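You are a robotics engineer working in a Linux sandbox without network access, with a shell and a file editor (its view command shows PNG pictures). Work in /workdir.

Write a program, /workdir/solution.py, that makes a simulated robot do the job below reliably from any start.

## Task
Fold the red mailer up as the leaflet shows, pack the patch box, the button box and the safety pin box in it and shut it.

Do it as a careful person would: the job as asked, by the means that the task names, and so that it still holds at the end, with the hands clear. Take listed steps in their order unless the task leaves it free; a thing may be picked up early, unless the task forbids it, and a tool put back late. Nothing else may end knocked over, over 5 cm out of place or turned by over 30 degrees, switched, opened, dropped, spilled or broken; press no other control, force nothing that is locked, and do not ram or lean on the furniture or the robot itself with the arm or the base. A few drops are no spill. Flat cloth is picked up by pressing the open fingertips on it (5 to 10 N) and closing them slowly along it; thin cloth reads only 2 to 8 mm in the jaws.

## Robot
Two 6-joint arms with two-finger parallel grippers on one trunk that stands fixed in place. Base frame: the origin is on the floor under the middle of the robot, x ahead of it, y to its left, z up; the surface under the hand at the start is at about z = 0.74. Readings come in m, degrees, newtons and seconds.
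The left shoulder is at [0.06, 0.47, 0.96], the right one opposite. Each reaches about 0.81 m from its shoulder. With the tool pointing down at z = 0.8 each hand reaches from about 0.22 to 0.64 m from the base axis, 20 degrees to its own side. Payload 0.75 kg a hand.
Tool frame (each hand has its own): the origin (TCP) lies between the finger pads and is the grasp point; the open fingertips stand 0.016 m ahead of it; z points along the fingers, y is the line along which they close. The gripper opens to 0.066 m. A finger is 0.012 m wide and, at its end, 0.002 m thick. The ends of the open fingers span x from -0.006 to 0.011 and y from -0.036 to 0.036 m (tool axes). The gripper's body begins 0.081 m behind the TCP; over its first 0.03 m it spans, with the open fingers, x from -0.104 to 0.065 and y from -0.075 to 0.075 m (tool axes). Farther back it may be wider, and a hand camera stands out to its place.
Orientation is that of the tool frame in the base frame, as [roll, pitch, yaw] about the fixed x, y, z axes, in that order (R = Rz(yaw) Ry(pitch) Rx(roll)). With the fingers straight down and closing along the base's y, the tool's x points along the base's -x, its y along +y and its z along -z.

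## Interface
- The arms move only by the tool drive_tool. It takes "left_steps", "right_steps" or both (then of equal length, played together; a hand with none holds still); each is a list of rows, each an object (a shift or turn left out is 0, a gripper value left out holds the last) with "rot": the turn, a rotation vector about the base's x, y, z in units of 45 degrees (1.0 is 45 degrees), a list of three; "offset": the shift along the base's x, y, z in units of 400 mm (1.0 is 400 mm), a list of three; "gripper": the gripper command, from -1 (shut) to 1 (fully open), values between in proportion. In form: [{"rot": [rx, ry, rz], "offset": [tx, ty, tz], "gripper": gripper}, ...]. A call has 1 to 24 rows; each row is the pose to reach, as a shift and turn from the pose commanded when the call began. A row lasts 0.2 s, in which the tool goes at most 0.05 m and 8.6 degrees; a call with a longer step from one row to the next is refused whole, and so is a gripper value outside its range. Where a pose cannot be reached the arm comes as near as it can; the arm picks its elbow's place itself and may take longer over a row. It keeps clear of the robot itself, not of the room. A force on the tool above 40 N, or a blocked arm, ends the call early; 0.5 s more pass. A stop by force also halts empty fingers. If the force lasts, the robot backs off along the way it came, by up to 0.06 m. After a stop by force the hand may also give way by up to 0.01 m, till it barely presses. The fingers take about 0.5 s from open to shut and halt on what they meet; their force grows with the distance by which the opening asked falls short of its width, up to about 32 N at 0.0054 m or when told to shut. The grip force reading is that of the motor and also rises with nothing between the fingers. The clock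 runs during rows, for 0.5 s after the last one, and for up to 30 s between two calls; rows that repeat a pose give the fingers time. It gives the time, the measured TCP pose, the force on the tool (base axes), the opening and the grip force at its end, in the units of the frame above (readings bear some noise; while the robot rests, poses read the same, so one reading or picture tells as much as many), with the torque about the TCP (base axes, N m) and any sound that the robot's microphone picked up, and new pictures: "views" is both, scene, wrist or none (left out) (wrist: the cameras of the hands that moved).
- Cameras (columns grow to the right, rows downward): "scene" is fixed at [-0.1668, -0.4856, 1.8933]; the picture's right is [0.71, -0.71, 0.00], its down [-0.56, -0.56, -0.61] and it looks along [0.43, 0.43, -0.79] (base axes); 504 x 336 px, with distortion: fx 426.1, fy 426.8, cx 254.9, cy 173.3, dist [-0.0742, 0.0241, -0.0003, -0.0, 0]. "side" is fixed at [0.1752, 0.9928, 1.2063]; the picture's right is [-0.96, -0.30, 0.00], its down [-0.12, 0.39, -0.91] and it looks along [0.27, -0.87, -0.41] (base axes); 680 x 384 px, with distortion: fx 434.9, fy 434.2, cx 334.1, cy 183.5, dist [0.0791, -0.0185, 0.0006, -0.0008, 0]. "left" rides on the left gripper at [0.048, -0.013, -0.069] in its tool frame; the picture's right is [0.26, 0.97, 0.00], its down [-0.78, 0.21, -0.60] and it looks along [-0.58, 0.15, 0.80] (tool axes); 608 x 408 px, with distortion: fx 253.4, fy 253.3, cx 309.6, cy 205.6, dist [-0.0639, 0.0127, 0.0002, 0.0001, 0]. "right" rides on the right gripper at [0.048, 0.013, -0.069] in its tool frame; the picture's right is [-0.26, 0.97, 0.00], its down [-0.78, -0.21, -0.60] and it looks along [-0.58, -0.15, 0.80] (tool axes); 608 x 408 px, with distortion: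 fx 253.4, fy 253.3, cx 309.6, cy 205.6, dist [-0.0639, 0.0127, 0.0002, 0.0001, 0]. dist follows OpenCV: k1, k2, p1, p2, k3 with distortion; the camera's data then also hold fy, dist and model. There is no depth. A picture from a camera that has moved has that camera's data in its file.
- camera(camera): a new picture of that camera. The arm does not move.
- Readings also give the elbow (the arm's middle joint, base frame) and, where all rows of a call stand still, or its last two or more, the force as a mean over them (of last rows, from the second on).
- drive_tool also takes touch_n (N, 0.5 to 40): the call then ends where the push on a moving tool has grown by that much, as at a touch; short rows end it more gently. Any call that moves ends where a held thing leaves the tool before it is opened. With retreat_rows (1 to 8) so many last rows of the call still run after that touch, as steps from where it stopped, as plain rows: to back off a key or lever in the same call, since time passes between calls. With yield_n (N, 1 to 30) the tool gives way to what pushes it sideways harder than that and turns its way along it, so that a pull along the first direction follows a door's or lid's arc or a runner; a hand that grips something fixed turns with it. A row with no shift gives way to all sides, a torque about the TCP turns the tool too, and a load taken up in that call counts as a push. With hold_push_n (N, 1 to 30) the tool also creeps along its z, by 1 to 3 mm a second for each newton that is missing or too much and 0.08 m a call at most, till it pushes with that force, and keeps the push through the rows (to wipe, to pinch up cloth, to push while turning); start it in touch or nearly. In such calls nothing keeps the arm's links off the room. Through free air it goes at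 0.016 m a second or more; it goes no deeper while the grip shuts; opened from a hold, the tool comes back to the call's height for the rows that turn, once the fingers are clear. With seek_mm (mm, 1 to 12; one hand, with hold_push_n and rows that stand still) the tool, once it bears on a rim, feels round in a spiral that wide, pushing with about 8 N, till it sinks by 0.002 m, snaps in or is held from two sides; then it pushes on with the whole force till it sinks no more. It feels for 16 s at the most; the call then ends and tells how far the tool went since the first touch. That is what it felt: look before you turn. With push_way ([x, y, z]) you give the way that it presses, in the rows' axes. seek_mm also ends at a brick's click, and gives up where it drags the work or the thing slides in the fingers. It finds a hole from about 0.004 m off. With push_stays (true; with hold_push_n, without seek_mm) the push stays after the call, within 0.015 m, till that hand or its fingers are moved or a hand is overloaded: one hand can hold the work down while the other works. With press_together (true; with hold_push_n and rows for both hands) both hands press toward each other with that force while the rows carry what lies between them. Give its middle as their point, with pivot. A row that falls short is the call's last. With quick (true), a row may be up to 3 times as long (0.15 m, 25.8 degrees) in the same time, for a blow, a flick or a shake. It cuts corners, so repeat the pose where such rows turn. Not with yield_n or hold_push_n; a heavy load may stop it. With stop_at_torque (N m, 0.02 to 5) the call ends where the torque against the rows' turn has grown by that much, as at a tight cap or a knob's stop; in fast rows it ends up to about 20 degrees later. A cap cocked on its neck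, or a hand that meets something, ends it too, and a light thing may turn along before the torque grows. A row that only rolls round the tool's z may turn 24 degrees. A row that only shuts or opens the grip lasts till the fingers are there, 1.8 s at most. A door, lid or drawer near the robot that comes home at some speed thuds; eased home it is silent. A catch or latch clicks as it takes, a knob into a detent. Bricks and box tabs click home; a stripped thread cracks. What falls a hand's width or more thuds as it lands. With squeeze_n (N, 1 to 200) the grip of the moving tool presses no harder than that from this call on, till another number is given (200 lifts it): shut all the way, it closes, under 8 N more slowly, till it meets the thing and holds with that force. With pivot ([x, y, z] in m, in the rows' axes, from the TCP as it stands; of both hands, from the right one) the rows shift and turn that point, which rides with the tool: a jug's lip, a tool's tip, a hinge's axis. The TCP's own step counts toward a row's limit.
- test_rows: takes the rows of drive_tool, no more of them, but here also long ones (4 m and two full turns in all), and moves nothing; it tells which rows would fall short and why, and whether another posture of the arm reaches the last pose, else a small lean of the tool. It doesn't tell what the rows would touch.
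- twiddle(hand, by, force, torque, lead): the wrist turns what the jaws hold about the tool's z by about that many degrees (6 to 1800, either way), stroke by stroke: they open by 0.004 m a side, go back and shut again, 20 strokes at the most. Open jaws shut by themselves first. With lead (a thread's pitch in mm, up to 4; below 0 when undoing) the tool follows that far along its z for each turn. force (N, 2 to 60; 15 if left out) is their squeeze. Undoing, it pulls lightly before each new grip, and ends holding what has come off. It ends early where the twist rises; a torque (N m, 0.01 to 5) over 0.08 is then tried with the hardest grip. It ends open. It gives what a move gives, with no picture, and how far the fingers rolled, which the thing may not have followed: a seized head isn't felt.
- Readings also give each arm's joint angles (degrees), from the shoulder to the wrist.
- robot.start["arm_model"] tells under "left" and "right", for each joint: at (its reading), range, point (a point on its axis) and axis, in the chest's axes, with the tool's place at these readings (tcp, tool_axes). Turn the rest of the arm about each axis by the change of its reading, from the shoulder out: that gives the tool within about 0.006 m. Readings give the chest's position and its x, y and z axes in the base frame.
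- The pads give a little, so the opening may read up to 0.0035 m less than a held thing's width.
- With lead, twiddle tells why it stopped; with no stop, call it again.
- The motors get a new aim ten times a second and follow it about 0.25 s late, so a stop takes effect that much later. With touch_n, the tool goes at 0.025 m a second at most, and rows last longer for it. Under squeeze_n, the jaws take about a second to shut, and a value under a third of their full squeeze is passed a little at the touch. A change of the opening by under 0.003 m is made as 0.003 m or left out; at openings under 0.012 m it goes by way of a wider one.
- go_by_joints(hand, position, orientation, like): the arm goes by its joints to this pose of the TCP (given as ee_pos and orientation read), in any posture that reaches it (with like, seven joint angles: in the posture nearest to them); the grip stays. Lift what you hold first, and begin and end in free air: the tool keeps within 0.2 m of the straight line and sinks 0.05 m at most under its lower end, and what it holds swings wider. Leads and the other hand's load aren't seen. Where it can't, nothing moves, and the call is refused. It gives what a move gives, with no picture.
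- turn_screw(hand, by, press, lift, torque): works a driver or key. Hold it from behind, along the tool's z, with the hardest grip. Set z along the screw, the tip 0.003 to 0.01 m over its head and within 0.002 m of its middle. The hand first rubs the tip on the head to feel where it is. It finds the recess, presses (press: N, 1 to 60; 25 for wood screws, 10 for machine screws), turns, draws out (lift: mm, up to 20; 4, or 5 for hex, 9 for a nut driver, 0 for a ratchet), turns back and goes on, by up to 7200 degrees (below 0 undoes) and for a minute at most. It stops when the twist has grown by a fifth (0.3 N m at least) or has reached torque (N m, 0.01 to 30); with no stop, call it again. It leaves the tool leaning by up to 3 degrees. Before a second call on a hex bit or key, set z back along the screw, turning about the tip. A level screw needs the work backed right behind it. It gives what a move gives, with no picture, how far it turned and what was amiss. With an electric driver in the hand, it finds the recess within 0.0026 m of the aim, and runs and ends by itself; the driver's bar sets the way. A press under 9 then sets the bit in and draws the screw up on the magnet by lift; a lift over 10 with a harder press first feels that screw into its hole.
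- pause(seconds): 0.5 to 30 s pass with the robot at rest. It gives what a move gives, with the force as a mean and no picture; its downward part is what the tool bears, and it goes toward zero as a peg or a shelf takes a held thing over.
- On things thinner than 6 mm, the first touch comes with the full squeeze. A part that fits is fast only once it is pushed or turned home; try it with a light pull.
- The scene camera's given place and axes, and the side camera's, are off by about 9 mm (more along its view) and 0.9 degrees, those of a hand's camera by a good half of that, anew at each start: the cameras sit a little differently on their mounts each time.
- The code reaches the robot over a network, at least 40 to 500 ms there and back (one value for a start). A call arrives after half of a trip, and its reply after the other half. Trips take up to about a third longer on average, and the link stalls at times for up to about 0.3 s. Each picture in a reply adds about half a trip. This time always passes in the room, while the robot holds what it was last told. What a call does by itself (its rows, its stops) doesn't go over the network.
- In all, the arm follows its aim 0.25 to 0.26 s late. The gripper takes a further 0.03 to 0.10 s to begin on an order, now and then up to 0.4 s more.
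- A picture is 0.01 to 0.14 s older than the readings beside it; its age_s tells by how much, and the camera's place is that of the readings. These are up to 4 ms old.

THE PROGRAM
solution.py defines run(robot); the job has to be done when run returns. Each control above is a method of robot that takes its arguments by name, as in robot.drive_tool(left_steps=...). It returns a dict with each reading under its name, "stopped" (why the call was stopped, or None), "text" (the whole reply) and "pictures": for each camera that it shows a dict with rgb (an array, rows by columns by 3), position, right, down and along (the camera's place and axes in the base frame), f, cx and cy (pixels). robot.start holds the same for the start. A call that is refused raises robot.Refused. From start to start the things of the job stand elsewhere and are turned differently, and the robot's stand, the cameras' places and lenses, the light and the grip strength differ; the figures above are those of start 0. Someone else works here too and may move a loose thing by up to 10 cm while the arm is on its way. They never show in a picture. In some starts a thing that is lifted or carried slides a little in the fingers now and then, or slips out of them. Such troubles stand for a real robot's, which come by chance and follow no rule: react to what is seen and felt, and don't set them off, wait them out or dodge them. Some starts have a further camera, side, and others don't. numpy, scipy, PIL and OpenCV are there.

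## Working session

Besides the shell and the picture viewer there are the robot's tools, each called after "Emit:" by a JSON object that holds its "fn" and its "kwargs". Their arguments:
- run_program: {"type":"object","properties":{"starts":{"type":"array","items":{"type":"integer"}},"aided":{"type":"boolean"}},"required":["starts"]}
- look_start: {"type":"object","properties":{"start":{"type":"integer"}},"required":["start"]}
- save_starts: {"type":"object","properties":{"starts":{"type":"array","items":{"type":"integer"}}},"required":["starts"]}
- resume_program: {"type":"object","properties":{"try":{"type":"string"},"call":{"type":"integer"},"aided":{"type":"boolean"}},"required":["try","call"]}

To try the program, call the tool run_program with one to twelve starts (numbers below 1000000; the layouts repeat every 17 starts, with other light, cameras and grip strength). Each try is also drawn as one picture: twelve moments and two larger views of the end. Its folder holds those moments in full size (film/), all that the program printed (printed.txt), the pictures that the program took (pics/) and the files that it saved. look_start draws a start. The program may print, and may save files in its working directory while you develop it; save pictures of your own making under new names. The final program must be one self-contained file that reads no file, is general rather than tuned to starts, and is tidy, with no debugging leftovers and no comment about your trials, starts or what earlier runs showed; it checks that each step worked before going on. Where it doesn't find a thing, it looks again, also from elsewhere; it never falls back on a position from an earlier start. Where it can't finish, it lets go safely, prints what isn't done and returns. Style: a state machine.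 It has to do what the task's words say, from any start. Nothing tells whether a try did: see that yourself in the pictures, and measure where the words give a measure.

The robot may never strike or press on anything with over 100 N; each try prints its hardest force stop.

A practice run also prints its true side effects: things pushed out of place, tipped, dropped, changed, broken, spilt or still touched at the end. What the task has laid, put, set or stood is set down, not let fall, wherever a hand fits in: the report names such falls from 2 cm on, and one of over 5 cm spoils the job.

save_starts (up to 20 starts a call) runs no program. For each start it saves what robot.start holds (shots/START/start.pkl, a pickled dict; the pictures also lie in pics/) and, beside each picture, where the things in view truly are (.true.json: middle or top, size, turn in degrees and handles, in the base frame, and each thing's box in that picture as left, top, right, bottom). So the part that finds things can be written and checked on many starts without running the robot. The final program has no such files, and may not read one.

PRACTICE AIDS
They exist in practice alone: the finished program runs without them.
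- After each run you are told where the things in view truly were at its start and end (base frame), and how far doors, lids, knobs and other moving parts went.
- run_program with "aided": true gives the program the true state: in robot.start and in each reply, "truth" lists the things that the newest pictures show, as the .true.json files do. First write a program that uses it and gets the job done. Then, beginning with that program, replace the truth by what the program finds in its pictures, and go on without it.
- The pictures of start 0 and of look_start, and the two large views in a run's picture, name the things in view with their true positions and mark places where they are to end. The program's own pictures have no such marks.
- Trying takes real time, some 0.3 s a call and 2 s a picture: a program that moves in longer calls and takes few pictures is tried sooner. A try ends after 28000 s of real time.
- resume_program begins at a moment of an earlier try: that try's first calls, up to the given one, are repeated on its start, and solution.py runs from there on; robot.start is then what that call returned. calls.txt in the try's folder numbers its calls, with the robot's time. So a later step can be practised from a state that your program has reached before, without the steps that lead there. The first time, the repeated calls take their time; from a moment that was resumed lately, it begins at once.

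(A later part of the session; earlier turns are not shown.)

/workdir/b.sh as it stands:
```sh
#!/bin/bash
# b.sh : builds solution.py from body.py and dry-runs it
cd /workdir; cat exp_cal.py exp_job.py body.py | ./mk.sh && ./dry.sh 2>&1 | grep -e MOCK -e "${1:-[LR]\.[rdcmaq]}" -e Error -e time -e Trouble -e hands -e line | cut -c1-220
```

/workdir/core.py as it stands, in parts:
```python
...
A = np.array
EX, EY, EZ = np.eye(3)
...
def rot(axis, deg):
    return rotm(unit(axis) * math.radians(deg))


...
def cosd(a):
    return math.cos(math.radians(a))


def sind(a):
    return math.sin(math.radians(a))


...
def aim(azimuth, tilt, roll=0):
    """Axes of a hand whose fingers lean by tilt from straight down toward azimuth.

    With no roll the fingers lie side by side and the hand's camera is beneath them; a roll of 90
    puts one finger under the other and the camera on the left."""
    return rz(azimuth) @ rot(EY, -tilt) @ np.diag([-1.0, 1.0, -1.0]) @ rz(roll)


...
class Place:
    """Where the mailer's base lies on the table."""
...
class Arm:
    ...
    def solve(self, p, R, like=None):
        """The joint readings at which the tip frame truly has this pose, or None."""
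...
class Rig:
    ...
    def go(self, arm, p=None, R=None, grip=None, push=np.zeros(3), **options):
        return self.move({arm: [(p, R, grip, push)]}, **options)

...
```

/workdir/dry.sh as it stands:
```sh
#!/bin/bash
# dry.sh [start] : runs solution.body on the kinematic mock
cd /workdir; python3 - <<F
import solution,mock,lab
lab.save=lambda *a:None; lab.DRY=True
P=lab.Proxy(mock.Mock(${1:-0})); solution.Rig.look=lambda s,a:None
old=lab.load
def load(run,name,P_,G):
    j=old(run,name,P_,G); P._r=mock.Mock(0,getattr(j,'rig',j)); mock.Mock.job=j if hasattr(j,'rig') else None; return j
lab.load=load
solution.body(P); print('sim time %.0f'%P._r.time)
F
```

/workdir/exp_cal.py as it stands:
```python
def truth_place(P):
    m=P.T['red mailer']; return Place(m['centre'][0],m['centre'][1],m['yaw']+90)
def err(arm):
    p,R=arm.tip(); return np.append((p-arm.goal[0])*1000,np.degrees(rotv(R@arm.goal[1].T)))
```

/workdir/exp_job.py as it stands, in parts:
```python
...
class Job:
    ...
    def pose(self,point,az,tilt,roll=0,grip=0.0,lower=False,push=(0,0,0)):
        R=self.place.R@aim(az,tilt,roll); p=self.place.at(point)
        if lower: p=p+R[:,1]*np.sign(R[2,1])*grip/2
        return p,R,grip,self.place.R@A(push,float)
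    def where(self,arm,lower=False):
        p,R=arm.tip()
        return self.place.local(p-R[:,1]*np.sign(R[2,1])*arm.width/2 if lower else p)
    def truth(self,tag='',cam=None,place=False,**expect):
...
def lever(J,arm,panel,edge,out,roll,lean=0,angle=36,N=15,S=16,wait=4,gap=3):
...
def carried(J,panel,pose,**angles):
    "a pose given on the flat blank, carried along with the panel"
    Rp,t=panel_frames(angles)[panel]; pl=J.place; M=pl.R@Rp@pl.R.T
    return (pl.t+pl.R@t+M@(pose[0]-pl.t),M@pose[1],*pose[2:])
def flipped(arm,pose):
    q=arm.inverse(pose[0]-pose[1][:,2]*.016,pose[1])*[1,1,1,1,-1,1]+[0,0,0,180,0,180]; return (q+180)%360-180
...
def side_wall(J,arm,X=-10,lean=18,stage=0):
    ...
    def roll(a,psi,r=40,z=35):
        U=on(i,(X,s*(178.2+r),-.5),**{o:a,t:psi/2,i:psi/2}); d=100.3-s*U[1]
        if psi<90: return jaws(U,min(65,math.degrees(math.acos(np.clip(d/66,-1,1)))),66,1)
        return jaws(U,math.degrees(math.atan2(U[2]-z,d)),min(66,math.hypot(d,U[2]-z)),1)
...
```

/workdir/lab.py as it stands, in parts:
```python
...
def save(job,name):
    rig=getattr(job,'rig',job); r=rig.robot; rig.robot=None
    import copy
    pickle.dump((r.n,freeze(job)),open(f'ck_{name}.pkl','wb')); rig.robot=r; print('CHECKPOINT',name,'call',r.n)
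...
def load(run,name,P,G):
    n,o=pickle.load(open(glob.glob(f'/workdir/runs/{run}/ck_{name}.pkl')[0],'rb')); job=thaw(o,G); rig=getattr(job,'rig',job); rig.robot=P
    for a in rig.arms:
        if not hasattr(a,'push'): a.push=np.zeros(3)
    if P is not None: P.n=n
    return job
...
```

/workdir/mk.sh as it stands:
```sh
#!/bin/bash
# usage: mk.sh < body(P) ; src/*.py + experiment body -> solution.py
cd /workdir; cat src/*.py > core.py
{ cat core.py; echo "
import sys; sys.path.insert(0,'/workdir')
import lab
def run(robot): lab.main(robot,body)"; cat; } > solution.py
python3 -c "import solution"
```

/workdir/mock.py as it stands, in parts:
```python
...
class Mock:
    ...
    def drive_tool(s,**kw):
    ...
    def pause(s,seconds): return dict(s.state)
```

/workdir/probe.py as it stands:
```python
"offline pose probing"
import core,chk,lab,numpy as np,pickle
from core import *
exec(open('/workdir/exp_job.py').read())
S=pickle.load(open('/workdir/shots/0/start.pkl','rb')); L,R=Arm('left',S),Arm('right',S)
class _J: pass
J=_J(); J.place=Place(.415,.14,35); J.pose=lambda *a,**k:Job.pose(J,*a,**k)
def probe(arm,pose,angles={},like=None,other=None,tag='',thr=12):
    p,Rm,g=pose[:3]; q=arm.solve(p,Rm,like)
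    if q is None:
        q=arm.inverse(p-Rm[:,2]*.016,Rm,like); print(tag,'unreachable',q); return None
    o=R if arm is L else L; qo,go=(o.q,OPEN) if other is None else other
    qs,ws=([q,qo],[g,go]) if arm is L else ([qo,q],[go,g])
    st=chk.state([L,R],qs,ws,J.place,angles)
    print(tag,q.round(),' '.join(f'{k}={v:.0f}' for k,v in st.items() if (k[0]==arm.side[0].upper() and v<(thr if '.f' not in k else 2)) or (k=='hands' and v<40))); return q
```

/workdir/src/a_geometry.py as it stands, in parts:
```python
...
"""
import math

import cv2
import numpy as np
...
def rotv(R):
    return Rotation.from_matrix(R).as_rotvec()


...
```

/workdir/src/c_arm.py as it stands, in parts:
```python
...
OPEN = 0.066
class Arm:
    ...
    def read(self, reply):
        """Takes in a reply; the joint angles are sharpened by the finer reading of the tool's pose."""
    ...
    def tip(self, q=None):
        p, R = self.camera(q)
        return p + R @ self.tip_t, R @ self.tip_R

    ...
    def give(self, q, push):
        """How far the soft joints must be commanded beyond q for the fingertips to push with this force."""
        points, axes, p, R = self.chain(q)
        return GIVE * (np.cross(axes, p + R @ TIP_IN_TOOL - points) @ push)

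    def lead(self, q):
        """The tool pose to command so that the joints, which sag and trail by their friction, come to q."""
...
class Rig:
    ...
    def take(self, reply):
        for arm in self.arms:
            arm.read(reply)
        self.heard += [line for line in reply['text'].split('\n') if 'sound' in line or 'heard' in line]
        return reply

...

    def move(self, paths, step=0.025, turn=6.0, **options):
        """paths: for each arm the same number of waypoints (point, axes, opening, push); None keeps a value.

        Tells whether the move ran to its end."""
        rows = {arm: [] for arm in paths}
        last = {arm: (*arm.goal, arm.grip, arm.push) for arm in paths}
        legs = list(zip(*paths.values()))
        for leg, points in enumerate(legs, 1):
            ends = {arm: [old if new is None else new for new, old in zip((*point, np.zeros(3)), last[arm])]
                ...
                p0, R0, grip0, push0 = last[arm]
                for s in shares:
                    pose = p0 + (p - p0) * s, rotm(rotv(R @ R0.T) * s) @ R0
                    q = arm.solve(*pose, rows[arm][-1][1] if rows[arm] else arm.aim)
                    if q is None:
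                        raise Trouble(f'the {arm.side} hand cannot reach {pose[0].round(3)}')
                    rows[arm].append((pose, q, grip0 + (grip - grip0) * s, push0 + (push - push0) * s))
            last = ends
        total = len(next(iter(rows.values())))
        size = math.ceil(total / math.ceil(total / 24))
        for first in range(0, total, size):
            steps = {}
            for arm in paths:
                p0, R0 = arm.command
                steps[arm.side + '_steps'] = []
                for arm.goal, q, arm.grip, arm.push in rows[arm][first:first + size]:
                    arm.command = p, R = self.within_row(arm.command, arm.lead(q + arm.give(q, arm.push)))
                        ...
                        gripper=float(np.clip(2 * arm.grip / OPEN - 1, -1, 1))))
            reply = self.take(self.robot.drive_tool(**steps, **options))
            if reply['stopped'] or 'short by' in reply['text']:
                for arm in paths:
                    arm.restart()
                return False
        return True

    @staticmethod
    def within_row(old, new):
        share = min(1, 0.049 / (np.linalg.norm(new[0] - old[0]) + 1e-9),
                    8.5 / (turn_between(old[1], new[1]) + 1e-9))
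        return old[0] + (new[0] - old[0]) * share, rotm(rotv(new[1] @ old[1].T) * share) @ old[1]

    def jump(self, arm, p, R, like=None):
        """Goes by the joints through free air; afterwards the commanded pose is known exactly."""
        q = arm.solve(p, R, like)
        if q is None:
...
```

View /workdir/v/a.png

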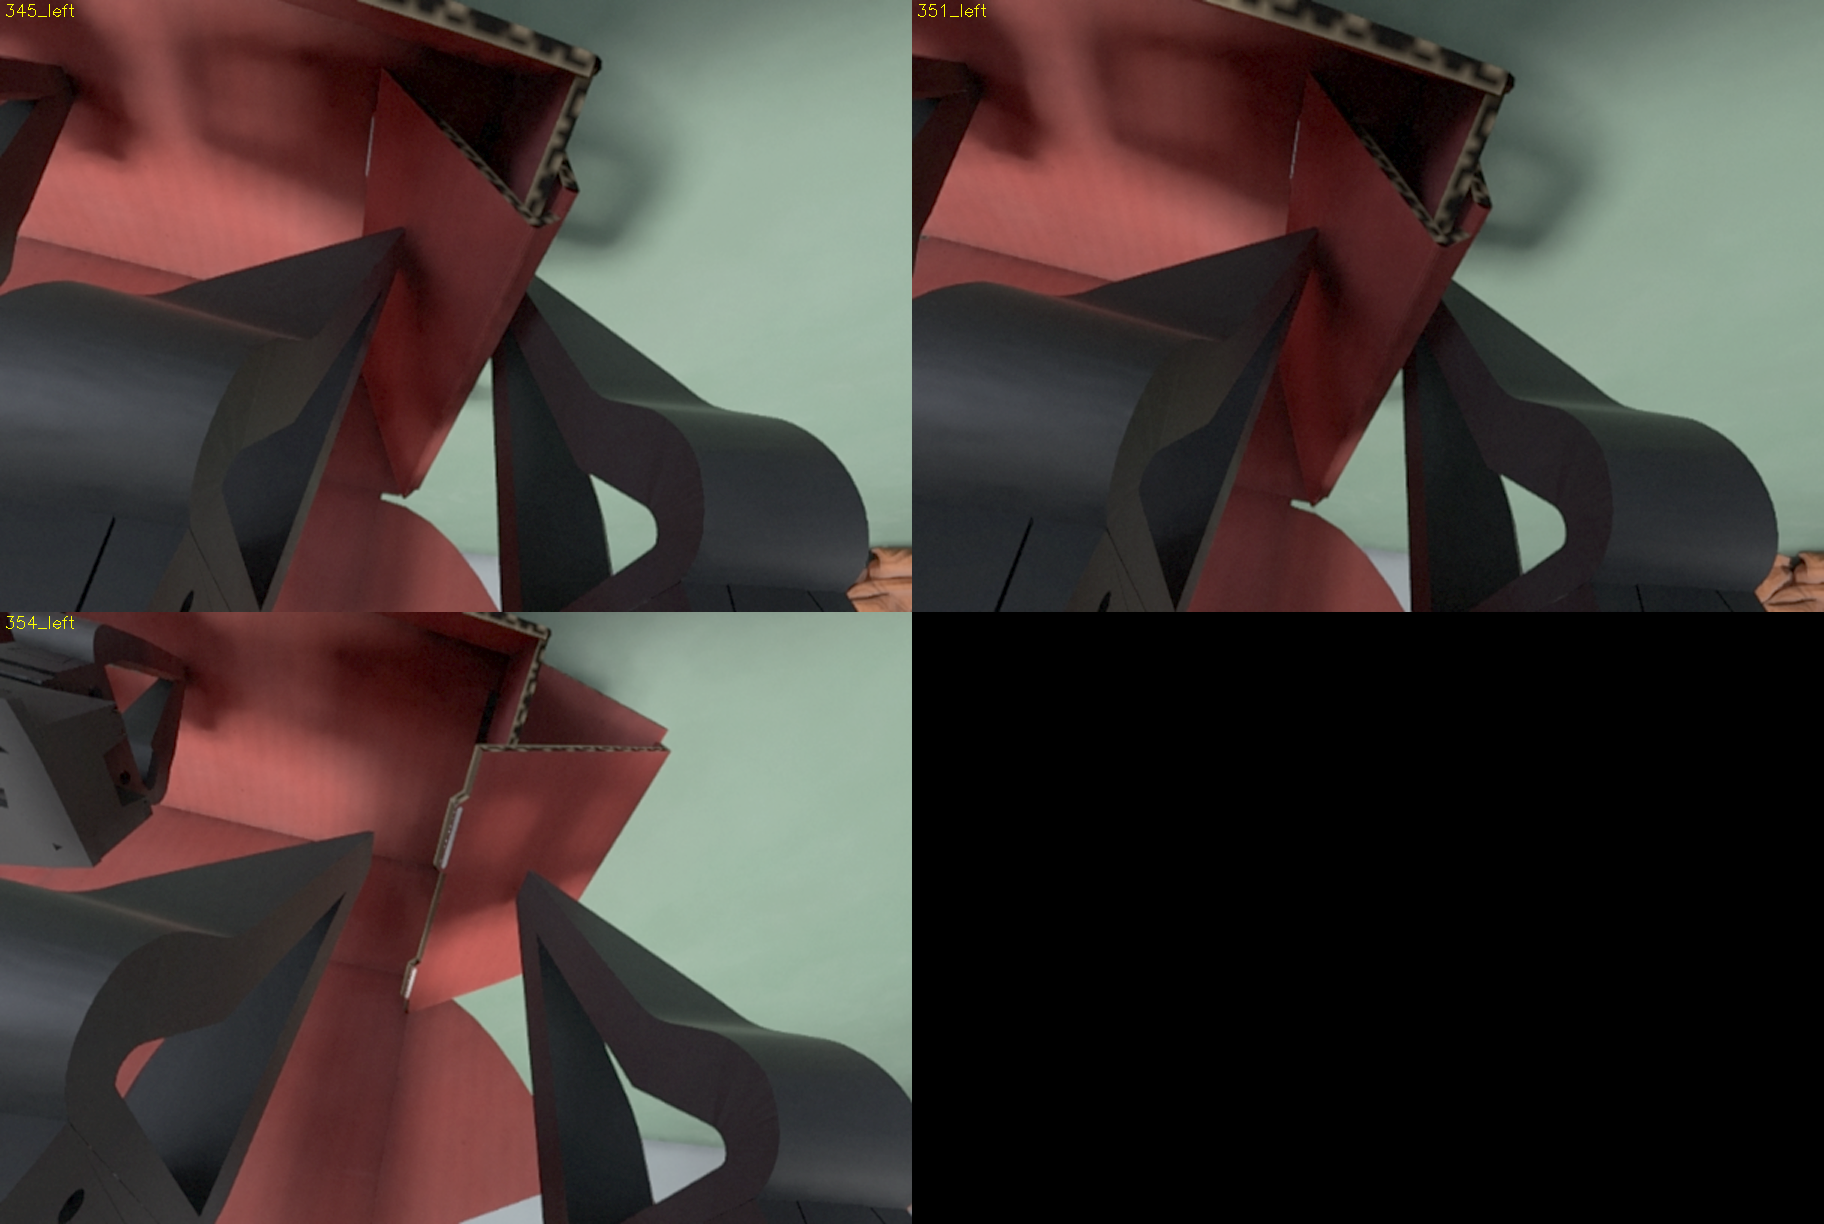

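```bash
cd /workdir
python3 - <<'E'
import re
s=open('/workdir/src/c_arm.py').read()
a=s.index("        total = len(next(iter(rows.values())))"); b=s.index("    @staticmethod\n    def within_row")
s=s[:a]+'''        total, first = len(next(iter(rows.values()))), 0
        size = math.ceil(total / math.ceil(total / 24))
        while first < total:
            steps = {}
            for arm in paths:
                p0, R0 = arm.command
                steps[arm.side + '_steps'] = []
                for arm.goal, q, arm.grip, arm.push in rows[arm][first:first + size]:
                    arm.command = p, R = self.within_row(arm.command, arm.lead(q + arm.give(q, arm.push)))
                    steps[arm.side + '_steps'].append(dict(
                        offset=((p - p0) / 0.4).tolist(), rot=(rotv(R @ R0.T) / math.radians(45)).tolist(),
                        gripper=float(np.clip(2 * arm.grip / OPEN - 1, -1, 1))))
            reply = self.take(self.robot.drive_tool(**steps, **options))
            if not reply['stopped'] and 'short by' not in reply['text']:
                first += size
                continue
            for arm in paths:
                self.jump(arm, *arm.tip(), arm.q)
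            row = re.search(r'row (\\d+).*held thing', reply['stopped'] or '')
            if carrying or not row:
                return False
            first = min(first + int(row.group(1)), total - 1)
        return True

'''+s[b:]
s=s.replace("def move(self, paths, step=0.025, turn=6.0, **options):","def move(self, paths, step=0.025, turn=6.0, carrying=False, **options):")
open('/workdir/src/c_arm.py','w').write(s)
s=open('/workdir/src/a_geometry.py').read().replace("import math\n","import math\nimport re\n"); open('/workdir/src/a_geometry.py','w').write(s)
E
cat >> exp_job.py <<'E'
def nudge(J,arm,wall):
    rig=J.rig; s=-arm.sign; k=1 if wall=='back' else -1
    def at(X,back=0):
        p,R,g,f=J.pose((k*X,s*89,48),s*(-100 if k>0 else -90),56); return p-R[:,2]*back/1000,R,g,f
    rig.move({arm:[at(92,70),at(92)]}); rig.move({arm:[at(62)]},step=.006); J.truth('nudged %s %s'%(J.where(arm),J.place.R.T@arm.force),'scene',**{wall:90})
    rig.move({arm:[at(80),at(80,70)]},step=.012); J.truth('   ','scene')
E
cat > body.py <<'E'
def body(P):
    J=lab.load('034_start0','G',P,globals()); rig=J.rig; L,R=rig.arms
    nudge(J,L,'back'); nudge(J,L,'front'); lab.save(J,'G2')
    side_wall(J,L,X=-25,lean=7); lab.save(J,'I')
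E
./b.sh '.' | sed 's/R.f+:ro=0 R.f-:base=0//' | grep -v 'drive *$' | head -14; grep -n 'back=1[45]' runs/030_start0/out.txt | cut -c1-200
```

```text
      ~ drive L.f-:lw=0 L.rail:lw=2 L.d405:lw=0 
      ~ drive L.f+:back=0 L.f+:lbe=0 L.f+:lw=0 L.f-:back=0 L.f-:lbe=0 L.f-:lw=0 L.rail:lw=0 L.d405:lw=0 
nudged [61.9 89.  48.1] [-0.  -0.3 -0.6]
      ~ drive L.f-:lw=0 L.rail:lw=4 L.d405:lw=4  R.cam:lid=4 R.cam:rw=4
   
      ~ drive  R.cam:lid=4 R.cam:rw=4
      ~ drive L.f+:front=0 L.f+:lfe=0 L.f-:front=0 L.f-:lfe=0  R.cam:lid=4 R.cam:rw=4
nudged [-62.  89.  48.] [-0.  -0.3 -0.6]
      ~ drive  R.cam:lid=4 R.cam:rw=4
   
      ~ drive L.f+:li=0  R.cam:lid=4 R.cam:rw=4
   down [ -7.3 257.2  -8.5] [-0.  -0.3 -0.6] w=66.0
      ~ drive L.f+:li=0 L.f-:li=0  R.cam:lid=4 R.cam:rw=4
   shut [ -7.4 247.9  -8.5] [-0.  -0.3 -0.6] w=52.0
```

```bash
cd /workdir; python3 - <<'E'
s=open('/workdir/exp_job.py').read()
s=s[:s.index('def nudge')]+'''def nudge(J,arm,wall):
    rig=J.rig; s=-arm.sign; (X0,X1,X2),Y,z={'back':((112,38,85),138,138),'front':((-95,-63,-80),89,48)}[wall]
    def at(X,back=0):
        p,R,g,f=J.pose((X,s*Y,z),s*(-95 if wall=='back' else -90),56); return p-R[:,2]*back/1000,R,g,f
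    rig.move({arm:[at(X0,60),at(X0)]}); rig.move({arm:[at(X1)]},step=.008); J.truth('nudged %s %s'%(J.where(arm),J.place.R.T@arm.force),'scene',**{wall:87})
    rig.move({arm:[at(X2)]},step=.006); rig.move({arm:[at(X2,60)]}); J.truth('   ','scene')
'''
open('/workdir/exp_job.py','w').write(s)
E
./b.sh '.' | sed 's/R.f+:ro=0 R.f-:base=0//' | grep -v 'drive *$' | head -14; cat runs/030_start0/out.txt | cut -c1-200 | head -20
```

```text
      ~ drive L.f+:lw=0 L.f-:lw=0 
nudged [ 38.  138.  138.2] [-0.  -0.3 -0.6]
   
      ~ drive L.f+:front=0 L.f+:lfe=0 L.f-:front=0 L.f-:lfe=0 
nudged [-63.  89.  48.] [-0.  -0.3 -0.6]
   
      ~ drive L.f+:li=0 
   down [ -7.3 257.2  -8.5] [-0.  -0.3 -0.6] w=66.0
      ~ drive L.f+:li=0 L.f-:li=0 
   shut [ -7.4 247.9  -8.5] [-0.  -0.3 -0.6] w=52.0
      ~ drive L.f+:lt=1 L.f+:li=0 L.f-:li=0 L.rail:lfe=0 L.rail:lbe=0 
   lift [ -5.5 190.1  -1.8] [-0.  -0.3 -0.6] w=52.0
      ~ drive L.f+:lt=1 L.f+:li=0 L.rail:lfe=0 L.rail:lbe=0 
   free [ -0.1 176.   34. ] [-0.  -0.3 -0.6] w=66.0
[138] dragged at [38.  3.  1.] yaw +2 tilt 0 lw=17
hold [ -10.6 -206.6    6. ] [ 5.5  5.2 21.9]
[ 49.5  23.5 104.5  -2.   53.   -7.7]
[148]    down [-134.5   51.    -0.1] [-0.5 -3.  19.2] w=65.8 at [ 1. -1.  2.] yaw +0 tilt 0 
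[149]    shut [-128.6   51.2    0.4] [-2.1  5.7 15.5] w=59.6 at [ 1. -1.  2.] yaw +0 tilt 0 
[150]    lift [-67.7  54.5   4. ] [-2.4  2.7  3.8] w=54.1 at [ 1. -1.  2.] yaw +0 tilt 0 
[152]    free [-50.1  54.2  27.4] [-6.1  5.  -2.5] w=65.6 at [15. -4. 19.] yaw -4 tilt 7 front=-1.1 back=-0.7 rfe=0.9 ro=2.0 rt=2.5 ri=2.1
[153]  at [16. -5. 20.] yaw -4 tilt 7 front=-1.1 back=-0.7 rfe=1.0 ro=2.2 rt=2.5 ri=2.3
CHECKPOINT B call 153
[ -13.6   32.2  101.6 -106.3  -58.7  145. ]
[158]    pinch [193.1 115.   21.7] [-1.1 -2.1  2. ] w2.0 at [6. 0. 3.] yaw -1 tilt 1 lid=-0.9 rfe=1.3 rbe=1.3 tuck=0.7 lw=33
[160]    carry 15 [183.9 114.6  55. ] [ 4.5 -2.5 -3.6] w2.0 at [ 5.  1. 10.] yaw -1 tilt 4 back=8 lid=6 rfe=1.3 rbe=1.3 ro=1.9 rt=0.8 tuck=0.7 lw=31 ri=0.9
[162]    carry 40 [154.  119.7  98. ] [ 4.7 -0.6 -4.2] w2.0 at [-1.  1. 15.] yaw +1 tilt 4 back=28 lid=11 rfe=1.3 rbe=1.3 ro=-1.5 rt=2.3 tuck=0.7 lw=22 ri=3.0
[164]    carry 70 [ 98.8 122.1 131.1] [ 2.2 -1.4 -0.1] w2.0 at [-2.  2. 12.] yaw +1 tilt 2 back=64 lid=6 rfe=1.3 rbe=1.3 ro=-2.2 rt=2.1 lw=14 ri=2.6
[166]    carry 95 [ 44.7 123.  135.8] [ 4.1 -1.   0.4] w2.0 at [-3.  3. 10.] yaw +1 tilt 2 lid=4.1 rfe=1.3 rbe=1.3 ro=-1.7 rt=1.7 lw=6 ri=2.2
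[168]    carry 120 [ -4.1 123.2 119.5] [ 3.6 -2.2  0.2] w2.2 at [-4.  3.  8.] yaw +2 tilt 2 rfe=1.3 rbe=1.3 ro=-0.6 rt=1.1 lw=-3.4 ri=1.4 rw=1.3
[170]    carry 140 [-34.3 122.1  96.3] [ 4.   0.4 -2.8] w2.0 at [-5.  4.  6.] yaw +2 tilt 2 lbe=-1.8 lo=-1.0 rfe=2.3 rbe=-3.4 ro=2.5 lw=-11 rw=1.3
[172]    carry 160 [-58.5 122.3  65. ] [ 1.5 15.2 12.1] w3.3 at [-8.  3.  2.] yaw +3 tilt 0 lbe=-15 rfe=1.3 rbe=-15 lw=-19 rw=1.3
[174]    held [-58.5 122.3  65. ] [ 1.5 15.2 12.1] w3.3 at [-9.  3.  2.] yaw +3 tilt 0 lbe=-28 rfe=1.3 rbe=-28 lw=-20 rw=1.3
[176]    out [ 43.9 179.8 137.5] [ 2.5 -0.7 -3.3] w29.9 at [-9.  3.  2.] yaw +3 tilt 0 lbe=-12 rfe=1.3 rbe=-12 lw=-2.3 rw=1.3
```

Emit:
{"fn": "resume_program", "kwargs": {"try": "034_start0", "call": 249, "aided": true}}

```text
start 0: the program ran to its end; ended at 551 s after 66 calls; force stops 2, the hardest at 54 N; side effects: none; picture: runs/036_start0/film.png
truly, at the start (base frame, m): red mailer middle [0.361, 0.286, 0.741], turned -74.0 degrees; patch box middle [0.398, -0.048, 0.748], turned -84.0 degrees; red mailer inside top [0.365, 0.287, 0.743], turned -74.0 degrees; button box middle [0.298, -0.054, 0.748], turned -105.0 degrees; safety pin box middle [0.476, -0.035, 0.748], turned -108.0 degrees; red mailer front wall middle [0.27, 0.26, 0.741], turned to 0.0 degrees (shut 90.0, open 0.0); red mailer right front ear middle [0.304, 0.143, 0.741], turned to -0.0 degrees (shut 90.0, open 0.0); red mailer right outer wall middle [0.398, 0.156, 0.741], turned to -0.0 degrees (shut 90.0, open 0.0); red mailer back wall middle [0.453, 0.312, 0.741], turned to -0.0 degrees (shut 90.0, open 0.0); red mailer right inner wall middle [0.42, 0.08, 0.741], turned to 0.0 degrees (shut 90.0, open 0.0);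 red mailer right wall top middle [0.409, 0.118, 0.741], turned to 0.0 degrees (shut 90.0, open 0.0); red mailer left front ear middle [0.237, 0.377, 0.741], turned to -0.0 degrees (shut 90.0, open 0.0); red mailer right back ear middle [0.485, 0.195, 0.741], turned to 0.0 degrees (shut 90.0, open 0.0); red mailer left outer wall middle [0.324, 0.416, 0.741], turned to -0.0 degrees (shut 90.0, open 0.0); red mailer left back ear middle [0.418, 0.428, 0.741], turned to 0.0 degrees (shut 90.0, open 0.0); red mailer left wall top middle [0.313, 0.454, 0.741], turned to 0.0 degrees (shut 90.0, open 0.0)
truly, at the end (base frame, m): red mailer middle [0.376, 0.013, 0.741], turned -90.0 degrees; patch box middle [0.508, -0.232, 0.748], turned 180.0 degrees; red mailer inside top [0.38, 0.013, 0.743], turned -90.0 degrees; button box middle [0.51, -0.157, 0.748], turned -180.0 degrees; safety pin box middle [0.509, -0.307, 0.748], turned -180.0 degrees; red mailer left inner wall middle [0.375, 0.113, 0.826], turned to 71.5 degrees (shut 90.0, open 0.0); red mailer right outer wall middle [0.377, -0.122, 0.742], turned to 0.2 degrees (shut 90.0, open 0.0); red mailer right front ear middle [0.311, -0.109, 0.776], turned to -11.2 degrees (shut 90.0, open 0.0); red mailer left wall top middle [0.375, 0.146, 0.809], turned to 25.6 degrees (shut 90.0, open 0.0); red mailer left front ear middle [0.34, 0.108, 0.778], turned to 89.4 degrees (shut 90.0, open 0.0); red mailer left outer wall middle [0.375, 0.129, 0.774], turned to 61.3 degrees (shut 90.0, open 0.0); red mailer front wall middle [0.315, 0.012, 0.778], turned to 86.8 degrees (shut 90.0, open 0.0); red mailer right wall top middle [0.377, -0.162, 0.742], turned to -0.0 degrees (shut 90.0, open 0.0); red mailer left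 back ear middle [0.425, 0.109, 0.785], turned to 87.4 degrees (shut 90.0, open 0.0); red mailer right back ear middle [0.454, -0.108, 0.772], turned to -9.4 degrees (shut 90.0, open 0.0); red mailer left lid wing middle [0.464, 0.118, 0.869], turned to 48.9 degrees (shut 90.0, open 0.0)
truly, parts that move: red mailer front wall turns from 90 (shut) to 0 (open) degrees: 0 at the start, 0 to 91 on the way, 86.8 at the end; red mailer right front ear turns from 90 (shut) to 0 (open) degrees: -0 at the start, -11.2 to -0 on the way, -11.2 at the end; red mailer right outer wall turns from 90 (shut) to 0 (open) degrees: -0 at the start, -0 to 0.2 on the way, 0.2 at the end; red mailer back wall turns from 90 (shut) to 0 (open) degrees: -0 at the start, -0 to 92.3 on the way, 64 at the end; red mailer right inner wall turns from 90 (shut) to 0 (open) degrees: 0 at the start, 0 to 0.1 on the way, 0.1 at the end; red mailer right wall top turns from 90 (shut) to 0 (open) degrees: 0 at the start, 0 to 0 on the way, -0 at the end; red mailer left front ear turns from 90 (shut) to 0 (open) degrees: -0 at the start, -0 to 95.4 on the way, 89.4 at the end; red mailer right back ear turns from 90 (shut) to 0 (open) degrees: 0 at the start, -11.8 to 0 on the way, -9.4 at the end
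```

```bash
cd /workdir; cat runs/036_start0/out.txt | sed 's/rfe=-11 rbe=-12//'
```

```text
[252] nudged [ 38.6 137.5 137.4] [ 5.  -1.3 -2.1] at [-0. -0.  2.] yaw +0 tilt 0 front=78 back=92 lfe=90 lbe=88  lw=11 rw=1.3
[255]     at [-0. -0.  1.] yaw +0 tilt 0 front=78 back=88 lid=9 lfe=90  lw=2.6 rw=1.3
[258] nudged [-63.2  89.3  49. ] [-2.6  2.6  2.7] at [-0. -0.  1.] yaw +0 tilt 0 front=91 back=88 lfe=90 lbe=87  lw=2.6
[261]     at [-0. -0.  1.] yaw +0 tilt 0 front=87 back=88 lfe=90 lbe=87 
CHECKPOINT G2 call 261
[267]    down [ -0.5 250.9   0.3] [ 1.5  1.  19.1] w=63.8 at [-0. -0.  2.] yaw +0 tilt 0 front=87 back=88 lfe=90 lbe=87 
[268]    shut [ -0.6 248.3   1.1] [-3.1  6.3 15.9] w=60.5 at [-0. -0.  2.] yaw +0 tilt 0 front=87 back=88 lfe=90 lbe=87  li=0.7
[269]    lift [ -0.8 185.3   7.9] [-3.9  6.  16.7] w=60.5 at [-0. -0.  2.] yaw +0 tilt 0 front=87 back=88 lfe=90 lbe=87 lt=0.7  li=33
[272]    free [  0.5 174.7  33.4] [-0.2  0.3 -1.4] w=66.0 at [-0. -0.  2.] yaw +0 tilt 0 front=87 back=88 lfe=90 lbe=87 lt=-1.5  li=12
[273]    levered [  0.5 206.5  42. ] [-0.2  0.3 -1.4] w=66.0 at [-0. -0.  2.] yaw +0 tilt 0 front=87 back=88 lfe=90 lbe=87 lt=-1.5  li=12
[ 14.4  13.4 137.3  83.2  41.3 -53.9]
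[278]    pinch [-25.7 213.3  41.5] [-0.6 -4.2 -3.2] w=2.0 at [-0. -0.  2.] yaw +0 tilt 0 front=87 back=88 lfe=90 lo=7 lt=7  li=27
[280]    up [-25.5  94.4 128.4] [-3.   6.6 -4.7] w=1.8 at [-0. -0.  2.] yaw +0 tilt 0 front=87 back=62 lfe=90 lo=88 lt=-0.7 rfe=-11 rbe=-10 lw=88 li=12
[283]    free [-24.5 195.1 146.4] [-0.3 -0.1 -2.5] w=29.9 at [-0. -0.  1.] yaw +0 tilt 0 front=87 back=63 lo=46 lt=-0.9 rfe=-11 rbe=-9 lw=49 li=13
CHECKPOINT H call 284
[286]    roll 50 12 [-24.5 183.3  67.5] [-1.9  1.1  1.8] w=65.6 at [-0. -0.  1.] yaw +0 tilt 0 front=87 back=63 lfe=90 lbe=87 lo=51 rfe=-11 rbe=-9 li=14
[288]    roll 70 25 [-24.7 137.4  87.5] [ 0.3  1.1 -1.9] w=65.6 at [-0. -0.  1.] yaw +0 tilt 0 front=87 back=63 lfe=90 lbe=87 lo=74 lt=1.6 rfe=-11 rbe=-9 li=17
[290]    roll 86 50 [-23.8  89.   80.3] [-2.8  3.6  1.8] w=65.6 at [-0. -0.  1.] yaw +0 tilt 0 front=87 lfe=90 lbe=91 lo=90 lt=11 rfe=-11 rbe=-9 lw=49 li=29
[292]    roll 90 70 [-23.4  78.8  72.6] [-0.3  2.8 -0.7] w=65.6 at [-0. -0.  1.] yaw +0 tilt 0 front=87 back=63 lfe=91 lbe=92 lo=90 lt=29 rfe=-11 rbe=-9 li=38
[294]    roll 90 92 [-23.6  76.3  60.2] [-4.8  8.1  7.8] w=63.4 at [-0. -0.  1.] yaw +0 tilt 0 front=87 back=63 lfe=95 lbe=93 lo=90 lt=39 rfe=-11 rbe=-9 li=50
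[296]    roll 90 120 [-22.7  78.4  50.2] [-3.5  3.9  5. ] w=48.6 at [-0. -0.  1.] yaw +0 tilt 0 front=87 back=63 lfe=95 lbe=95 lo=90 lt=50 rfe=-11 rbe=-9 li=67
[298]    roll 90 150 [-21.9  83.   47.1] [-5.2  9.4 12. ] w=33.0 at [-0. -0.  1.] yaw +0 tilt 0 front=87 back=63 lfe=90 lbe=91 lo=90 lt=34 rfe=-11 rbe=-9 li=104
[300]    roll 90 170 [-21.6  85.   48.1] [-4.3  7.1 13.9] w=28.6 at [-0. -0.  1.] yaw +0 tilt 0 front=87 back=63 lfe=90 lbe=90 lo=90 lt=32 rfe=-11 rbe=-9 li=111
[302]    squeeze [-21.6  85.3  48.4] [-3.4  3.3 14.3] w=27.9 at [-0. -0.  1.] yaw +0 tilt 0 front=87 back=64 lfe=90 lbe=90 lo=90 lt=33 rfe=-11 rbe=-9 li=111
[303]  at [-0. -0.  1.] yaw +0 tilt 0 front=87 back=64 lfe=90 lbe=90 lo=90 lt=33 rfe=-11 rbe=-9 li=111
   [304] left hand out of reach, approached as far as the arm can: row 1 (row 1: the arm can't take that pose from this posture; short by 0.0 m and 3.0 degrees)
[306]    open [-21.9  85.1  48.9] [-3.5  7.5  5.6] w=28.4 at [-0. -0.  1.] yaw +0 tilt 0 front=87 back=64 lfe=90 lbe=90 lo=90 lt=33 rfe=-11 rbe=-9 li=111
   [307] stopped: stopped in row 4 (left hand): the force on the tool passed its limit at 54 N (the readings are from after the stop); the commanded pose is n
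   [309] stopped: stopped in row 4 (left hand): the force on the tool passed its limit at 45 N (the readings are from after the stop); the commanded pose is n
[311]    squeeze low [-18.3  82.9  49.9] [ 0.9 -0.4  7.5] w=29.3 at [ 3. -3.  1.] yaw -1 tilt 0 front=87 back=64 lfe=90 lbe=89 lo=89 lt=30 rfe=-11 rbe=-9 li=112
[312]  at [ 3. -3.  1.] yaw -1 tilt 0 front=87 back=64 lfe=90 lbe=89 lo=89 lt=30 rfe=-11 rbe=-9 li=112
[314]    off [-23.6  91.9 101.1] [-0.5 -0.5 -1.5] w=40.9 at [-1.  5.  1.] yaw -1 tilt 0 front=87 lfe=89 lbe=87 lo=62 lt=26 rfe=-11 rbe=-9 lw=49 li=72
[315]  at [-1.  5.  1.] yaw -1 tilt 0 front=87 lfe=89 lbe=87 lo=62 lt=26 rfe=-11 rbe=-9 lw=49 li=72
CHECKPOINT I call 315
real time 174 s
```

```bash
cd /workdir
cat > t1.py <<'E'
from probe import *
ang=dict(back=88,lid=9,front=87,lfe=90,lbe=88,rfe=90,rbe=88)
def jaws(s,p,tilt,g,end,lean):
    R_=rot(EX,-s*tilt)@rot(EY,-lean)@aim(-90*s,0,90*s); c=A([0,-s*cosd(tilt),sind(tilt)])
    return J.place.at(A(p)-end*c*g/2),J.place.R@R_,g/1000
for pl in ((.38,.03,15),(.38,.03,22),(.39,.05,25),(.38,.03,30)):
  J.place=Place(*pl); print(pl)
  qr=R.solve(*J.pose((-25,-95,33),0,0,180)[:2]); print('holder',qr)
  for p,tilt,g,end in (((-15,256,6),54,10,-1),((-15,232,6),54,10,-1),((-15,198,97),65,66,1),((-15,123,117),65,66,1),((-15,66,102),65,66,1),((-15,53,80),44,65,1),((-15,70,42),14,31,1),((-15,95,33),0,8,0),((-15,95,100),0,40,0)):
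    probe(L,jaws(1,p,tilt,g,end,0),ang,other=None if qr is None else (qr,.009),tag=str(p))
E
python3 t1.py | cut -c1-200
```

```text
(0.38, 0.03, 15)
holder [  51.7   43.4   76.2    0.    60.4 -143.3]
(-15, 256, 6) [ 10.  34. 151. 117.  56.  85.] L.rail-table=5 L.d405-stand=0
(-15, 232, 6) [ 16.  34. 149. 122.  55.  88.] L.f-:li=1 L.rail-table=5 L.d405-stand=0
(-15, 198, 97) [ 15.  28. 150. 119.  64.  92.] L.d405-stand=0
(-15, 123, 117) [ 30.  24. 142. 129.  56. 102.] 
(-15, 66, 102) [ 38.  30. 133. 136.  52. 103.] L.f-:lfe=0
(-15, 53, 80) [ 43.  24. 125. 110.  23. 134.] L.cam:lw=2
(-15, 70, 42) [  50.   28.  106.   11.   34. -124.] L.cam:lw=1
(-15, 95, 33) [  52.   34.   95.   -0.   51. -113.] L.cam:lid=6 L.cam:lw=1 hands=36
(-15, 95, 100) [  52.   26.   93.   -0.   61. -113.] L.cam:lid=6 L.cam:tuck=11 L.cam:lw=5
(0.38, 0.03, 22)
holder [  50.7   44.9   73.4    0.    61.8 -151.3]
(-15, 256, 6) [ 20.  36. 158. 138.  64.  78.] L.rail-table=5 L.rail-stand=0 L.motor-stand=0 L.d405-stand=0
(-15, 232, 6) [ 26.  35. 155. 142.  62.  82.] L.f-:li=1 L.rail-table=5 L.rail-stand=5 L.motor-stand=2 L.d405-stand=0
(-15, 198, 97) [ 25.  28. 157. 139.  69.  86.] L.rail-stand=12 L.d405-stand=0
(-15, 123, 117) [ 38.  23. 147. 147.  56.  96.] 
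(-15, 66, 102) [ 44.  29. 136. 152.  51.  98.] L.f-:lfe=0 L.d405-stand=11
(-15, 53, 80) [ 48.  23. 127. 130.  19. 123.] L.cam:lw=2
(-15, 70, 42) [  52.   28.  107.    7.   32. -112.] L.cam:lw=1
(-15, 95, 33) [  53.   33.   96.   -0.   51. -105.] L.cam:lid=6 L.cam:lw=1 hands=36
(-15, 95, 100) [  53.   26.   93.   -0.   61. -105.] L.cam:lid=6 L.cam:tuck=11 L.cam:lw=5
(0.39, 0.05, 25)
holder [  50.8   50.    63.3    0.    66.7 -154.2]
(-15, 256, 6) [ 17.  37. 160. 139.  67.  76.] L.f--stand=0 L.rail-table=5 L.rail-stand=0 L.motor-stand=0 L.d405-stand=0
(-15, 232, 6) [ 24.  36. 157. 144.  64.  80.] L.f-:li=1 L.rail-table=5 L.rail-stand=0 L.motor-stand=0 L.d405-stand=0
(-15, 198, 97) [ 23.  29. 160. 140.  71.  84.] L.rail-stand=5 L.d405-stand=0
(-15, 123, 117) [ 36.  22. 149. 149.  58.  95.] 
(-15, 66, 102) [ 42.  29. 138. 154.  53.  96.] L.f-:lfe=0
(-15, 53, 80) [ 46.  22. 129. 135.  19. 119.] L.cam:lw=2
(-15, 70, 42) [  50.   26.  109.    7.   31. -110.] L.cam:lw=1
(-15, 95, 33) [  51.   32.   99.   -0.   50. -104.] L.cam:lid=6 L.cam:lw=1 hands=36
(-15, 95, 100) [  51.   25.   96.   -0.   59. -104.] L.cam:lid=6 L.cam:tuck=11 L.cam:lw=5
(0.38, 0.03, 30)
holder [  49.7   46.9   69.5    0.    63.7 -160.3]
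(-15, 256, 6) [ 42.  40. 163. 165.  76.  83.] L.f+-stand=0 L.f--stand=0 L.rail-table=5 L.rail-stand=0 L.motor-stand=0 L.d405-stand=0
(-15, 232, 6) [ 45.  37. 160. 167.  70.  85.] L.f+-stand=0 L.f--stand=0 L.f-:li=1 L.rail-table=5 L.rail-stand=0 L.motor-stand=0 L.d405-stand=0
(-15, 198, 97) [ 44.  29. 162. 165.  76.  87.] L.f--stand=0 L.rail-stand=0 L.motor-stand=4 L.d405-stand=0
(-15, 123, 117) [ 50.  22. 149. 169.  57.  92.] L.rail-stand=7
(-15, 66, 102) [ 52.  29. 137. 171.  51.  92.] L.f-:lfe=0 L.d405-stand=0
(-15, 53, 80) [ 53.  23. 128. 162.  15. 103.] L.cam:lw=2
(-15, 70, 42) [ 55.  28. 107.   2.  31. -97.] L.cam:lw=1
(-15, 95, 33) [ 55.  33.  96.  -0.  51. -95.] L.cam:lid=6 L.cam:lw=1 hands=36
(-15, 95, 100) [ 55.  26.  93.  -0.  61. -95.] L.cam:lid=6 L.cam:tuck=11 L.cam:lw=5
```

```bash
cd /workdir
cat >> exp_job.py <<'E'
def lid_back(J,arm):
    rig=J.rig; s=-arm.sign; w='lr'[s<0]+'w'
    def at(b,l,g=0,out=0,wa=0):
        R=rot(EZ,-s*0)@aim(-90*s,90,90*s)
        R=rot(EZ,-25*s)@R
        return carried(J,w,(J.place.at(195,s*(122+out),1.5),J.place.R@R,g),back=b,lid=l,**{w:wa})
    def show(tag,**k): J.truth('   %s %s %s'%(tag,J.where(arm),J.place.R.T@arm.force),'scene',**k)
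    rig.move({arm:[at(76,6,.05,60),at(76,6,.05),at(76,6)]}); show('pinch')
    rig.move({arm:[at(84,-15),at(88,-30),at(90,-45)]},step=.008); show('bent',back=90,lid=-45); rig.robot.pause(seconds=4)
    rig.move({arm:[at(90,-30),at(89,-17),at(89,-17,.04),at(89,-17,.04,60)]},step=.01); show('free',back=88,lid=-14)
E
cat > body.py <<'E'
def body(P):
    J=lab.load('034_start0','G',P,globals()); rig=J.rig; L,R=rig.arms
    lid_back(J,L); print(L.q); rig.go(L,*J.pose((-20,210,140),-90,60)); nudge(J,L,'front'); lab.save(J,'G2')
    side_wall(J,L,X=-25,lean=7); lab.save(J,'I')
E
./b.sh '.' | sed 's/R.f+:ro=0 R.f-:base=0//' | grep -v 'drive *$'
```

```text
Traceback (most recent call last):
  File "<stdin>", line 8, in <module>
  File "/workdir/solution.py", line 719, in body
    lid_back(J,L); print(L.q); rig.go(L,*J.pose((-20,210,140),-90,60)); nudge(J,L,'front'); lab.save(J,'G2')
    ~~~~~~~~^^^^^
  File "/workdir/solution.py", line 714, in lid_back
    rig.move({arm:[at(76,6,.05,60),at(76,6,.05),at(76,6)]}); show('pinch')
    ~~~~~~~~^^^^^^^^^^^^^^^^^^^^^^^^^^^^^^^^^^^^^^^^^^^^^^^
  File "/workdir/solution.py", line 514, in move
    raise Trouble(f'the {arm.side} hand cannot reach {pose[0].round(3)}')
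solution.Trouble: the left hand cannot reach [0.4 0.2 0.8]
```

```bash
cd /workdir; cat > t1.py <<'E'
from probe import *
J.place=Place(.38,.01,0)
def at(b,l,dip,ro,g=0,out=0,s=1):
    R_=rot(EZ,dip*s)@aim(-90*s,90,90*s*ro)
    return carried(J,'lw',(J.place.at(195,s*(122+out),1.5),J.place.R@R_,g),back=b,lid=l)
for dip in (0,-20,-35):
 for ro in (1,-1):
  for fl in (0,1):
   print('dip',dip,'ro',ro,'fl',fl); q=None
   for b,l,o in ((76,6,60),(76,6,0),(88,-25,0),(90,-45,0)):
    p=at(b,l,dip,ro,0,o); q=probe(L,p,dict(back=b,lid=l,front=80,lfe=90,lbe=90),flipped(L,p) if fl else None,tag='   ')
E
python3 t1.py | cut -c1-150
```

```text
dip 0 ro 1 fl 0
    [  9.  46. 104.  98.  86.  39.] 
    [ 17.  47. 100. 104.  81.  40.] L.f+:lw=0 L.f-:lw=0
    [ 17.  48.  99. 104.  81.  59.] L.f+:lw=0 L.f-:lw=0
    [ 16.  51.  95. 104.  81.  78.] L.f+:lw=0 L.f-:lw=0
dip 0 ro 1 fl 1
    [   9.   46.  104.  -82.  -86. -141.] 
    [  17.   47.  100.  -76.  -81. -140.] L.f+:lw=0 L.f-:lw=0
    [  17.   48.   99.  -76.  -81. -121.] L.f+:lw=0 L.f-:lw=0
    [  16.   51.   95.  -76.  -81. -102.] L.f+:lw=0 L.f-:lw=0
dip 0 ro -1 fl 0
    [   9.   44.  104.   97.   85. -140.] 
    [  17.   46.  100.  104.   81. -139.] L.f+:lw=0 L.f-:lw=0
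    [  17.   47.   99.  104.   81. -120.] L.f+:lw=0 L.f-:lw=0
    [  16.   50.   94.  103.   81. -100.] L.f+:lw=0 L.f-:lw=0
dip 0 ro -1 fl 1
    [  9.  44. 104. -83. -85.  40.] 
    [ 17.  46. 100. -76. -81.  41.] L.f+:lw=0 L.f-:lw=0
    [ 17.  47.  99. -76. -81.  60.] L.f+:lw=0 L.f-:lw=0
    [ 16.  50.  94. -77. -81.  80.] L.f+:lw=0 L.f-:lw=0
dip -20 ro 1 fl 0
    [ 10.  36. 103.  82.  71.  53.] 
    [18. 38. 99. 86. 66. 55.] L.f+:lw=0 L.f-:lw=0
    [17. 42. 92. 82. 72. 77.] L.f+:lw=0 L.f-:lw=0
    [16. 50. 82. 80. 80. 96.] L.f+:lw=0 L.f-:lw=0
dip -20 ro 1 fl 1
    [  10.   36.  103.  -98.  -71. -127.] 
    [  18.   38.   99.  -94.  -66. -125.] L.f+:lw=0 L.f-:lw=0
    [  17.   42.   92.  -98.  -72. -103.] L.f+:lw=0 L.f-:lw=0
    [  16.   50.   82. -100.  -80.  -84.] L.f+:lw=0 L.f-:lw=0
dip -20 ro -1 fl 0
    [  10.   35.  103.   82.   71. -126.] 
    [  18.   37.   99.   86.   65. -123.] L.f+:lw=0 L.f-:lw=0
    [  17.   42.   91.   82.   73. -102.] L.f+:lw=0 L.f-:lw=0
    [ 16.  50.  80.  80.  80. -82.] L.f+:lw=0 L.f-:lw=0
dip -20 ro -1 fl 1
    [ 10.  35. 103. -98. -71.  54.] 
    [ 18.  37.  99. -94. -65.  57.] L.f+:lw=0 L.f-:lw=0
    [ 17.  42.  91. -98. -73.  78.] L.f+:lw=0 L.f-:lw=0
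    [  16.   50.   80. -100.  -80.   98.] L.f+:lw=0 L.f-:lw=0
dip -35 ro 1 fl 0
    [13. 31. 99. 66. 63. 68.] 
    [21. 33. 95. 68. 59. 73.] L.f+:lw=0 L.f-:lw=0
    [19. 41. 83. 64. 72. 92.] L.f+:lw=0 L.f-:lw=0
    [ 17.  52.  68.  65.  85. 109.] L.f+:lw=0 L.f-:lw=0
dip -35 ro 1 fl 1
    [  13.   31.   99. -114.  -63. -112.] 
    [  21.   33.   95. -112.  -59. -107.] L.f+:lw=0 L.f-:lw=0
    [  19.   41.   83. -116.  -72.  -88.] L.f+:lw=0 L.f-:lw=0
    [  17.   52.   68. -115.  -85.  -71.] L.f+:lw=0 L.f-:lw=0
dip -35 ro -1 fl 0
    [  14.   30.   99.   66.   63. -111.] 
    [  21.   33.   94.   68.   59. -106.] L.f+:lw=0 L.f-:lw=0
    [ 19.  41.  81.  64.  73. -86.] L.f+:lw=0 L.f-:lw=0
    [ 18.  53.  66.  65.  86. -69.] L.f+:lw=0 L.f-:lw=0
dip -35 ro -1 fl 1
    [  14.   30.   99. -114.  -63.   69.] 
    [  21.   33.   94. -112.  -59.   74.] L.f+:lw=0 L.f-:lw=0
    [  19.   41.   81. -116.  -73.   94.] L.f+:lw=0 L.f-:lw=0
    [  18.   53.   66. -115.  -86.  111.] L.f+:lw=0 L.f-:lw=0
```

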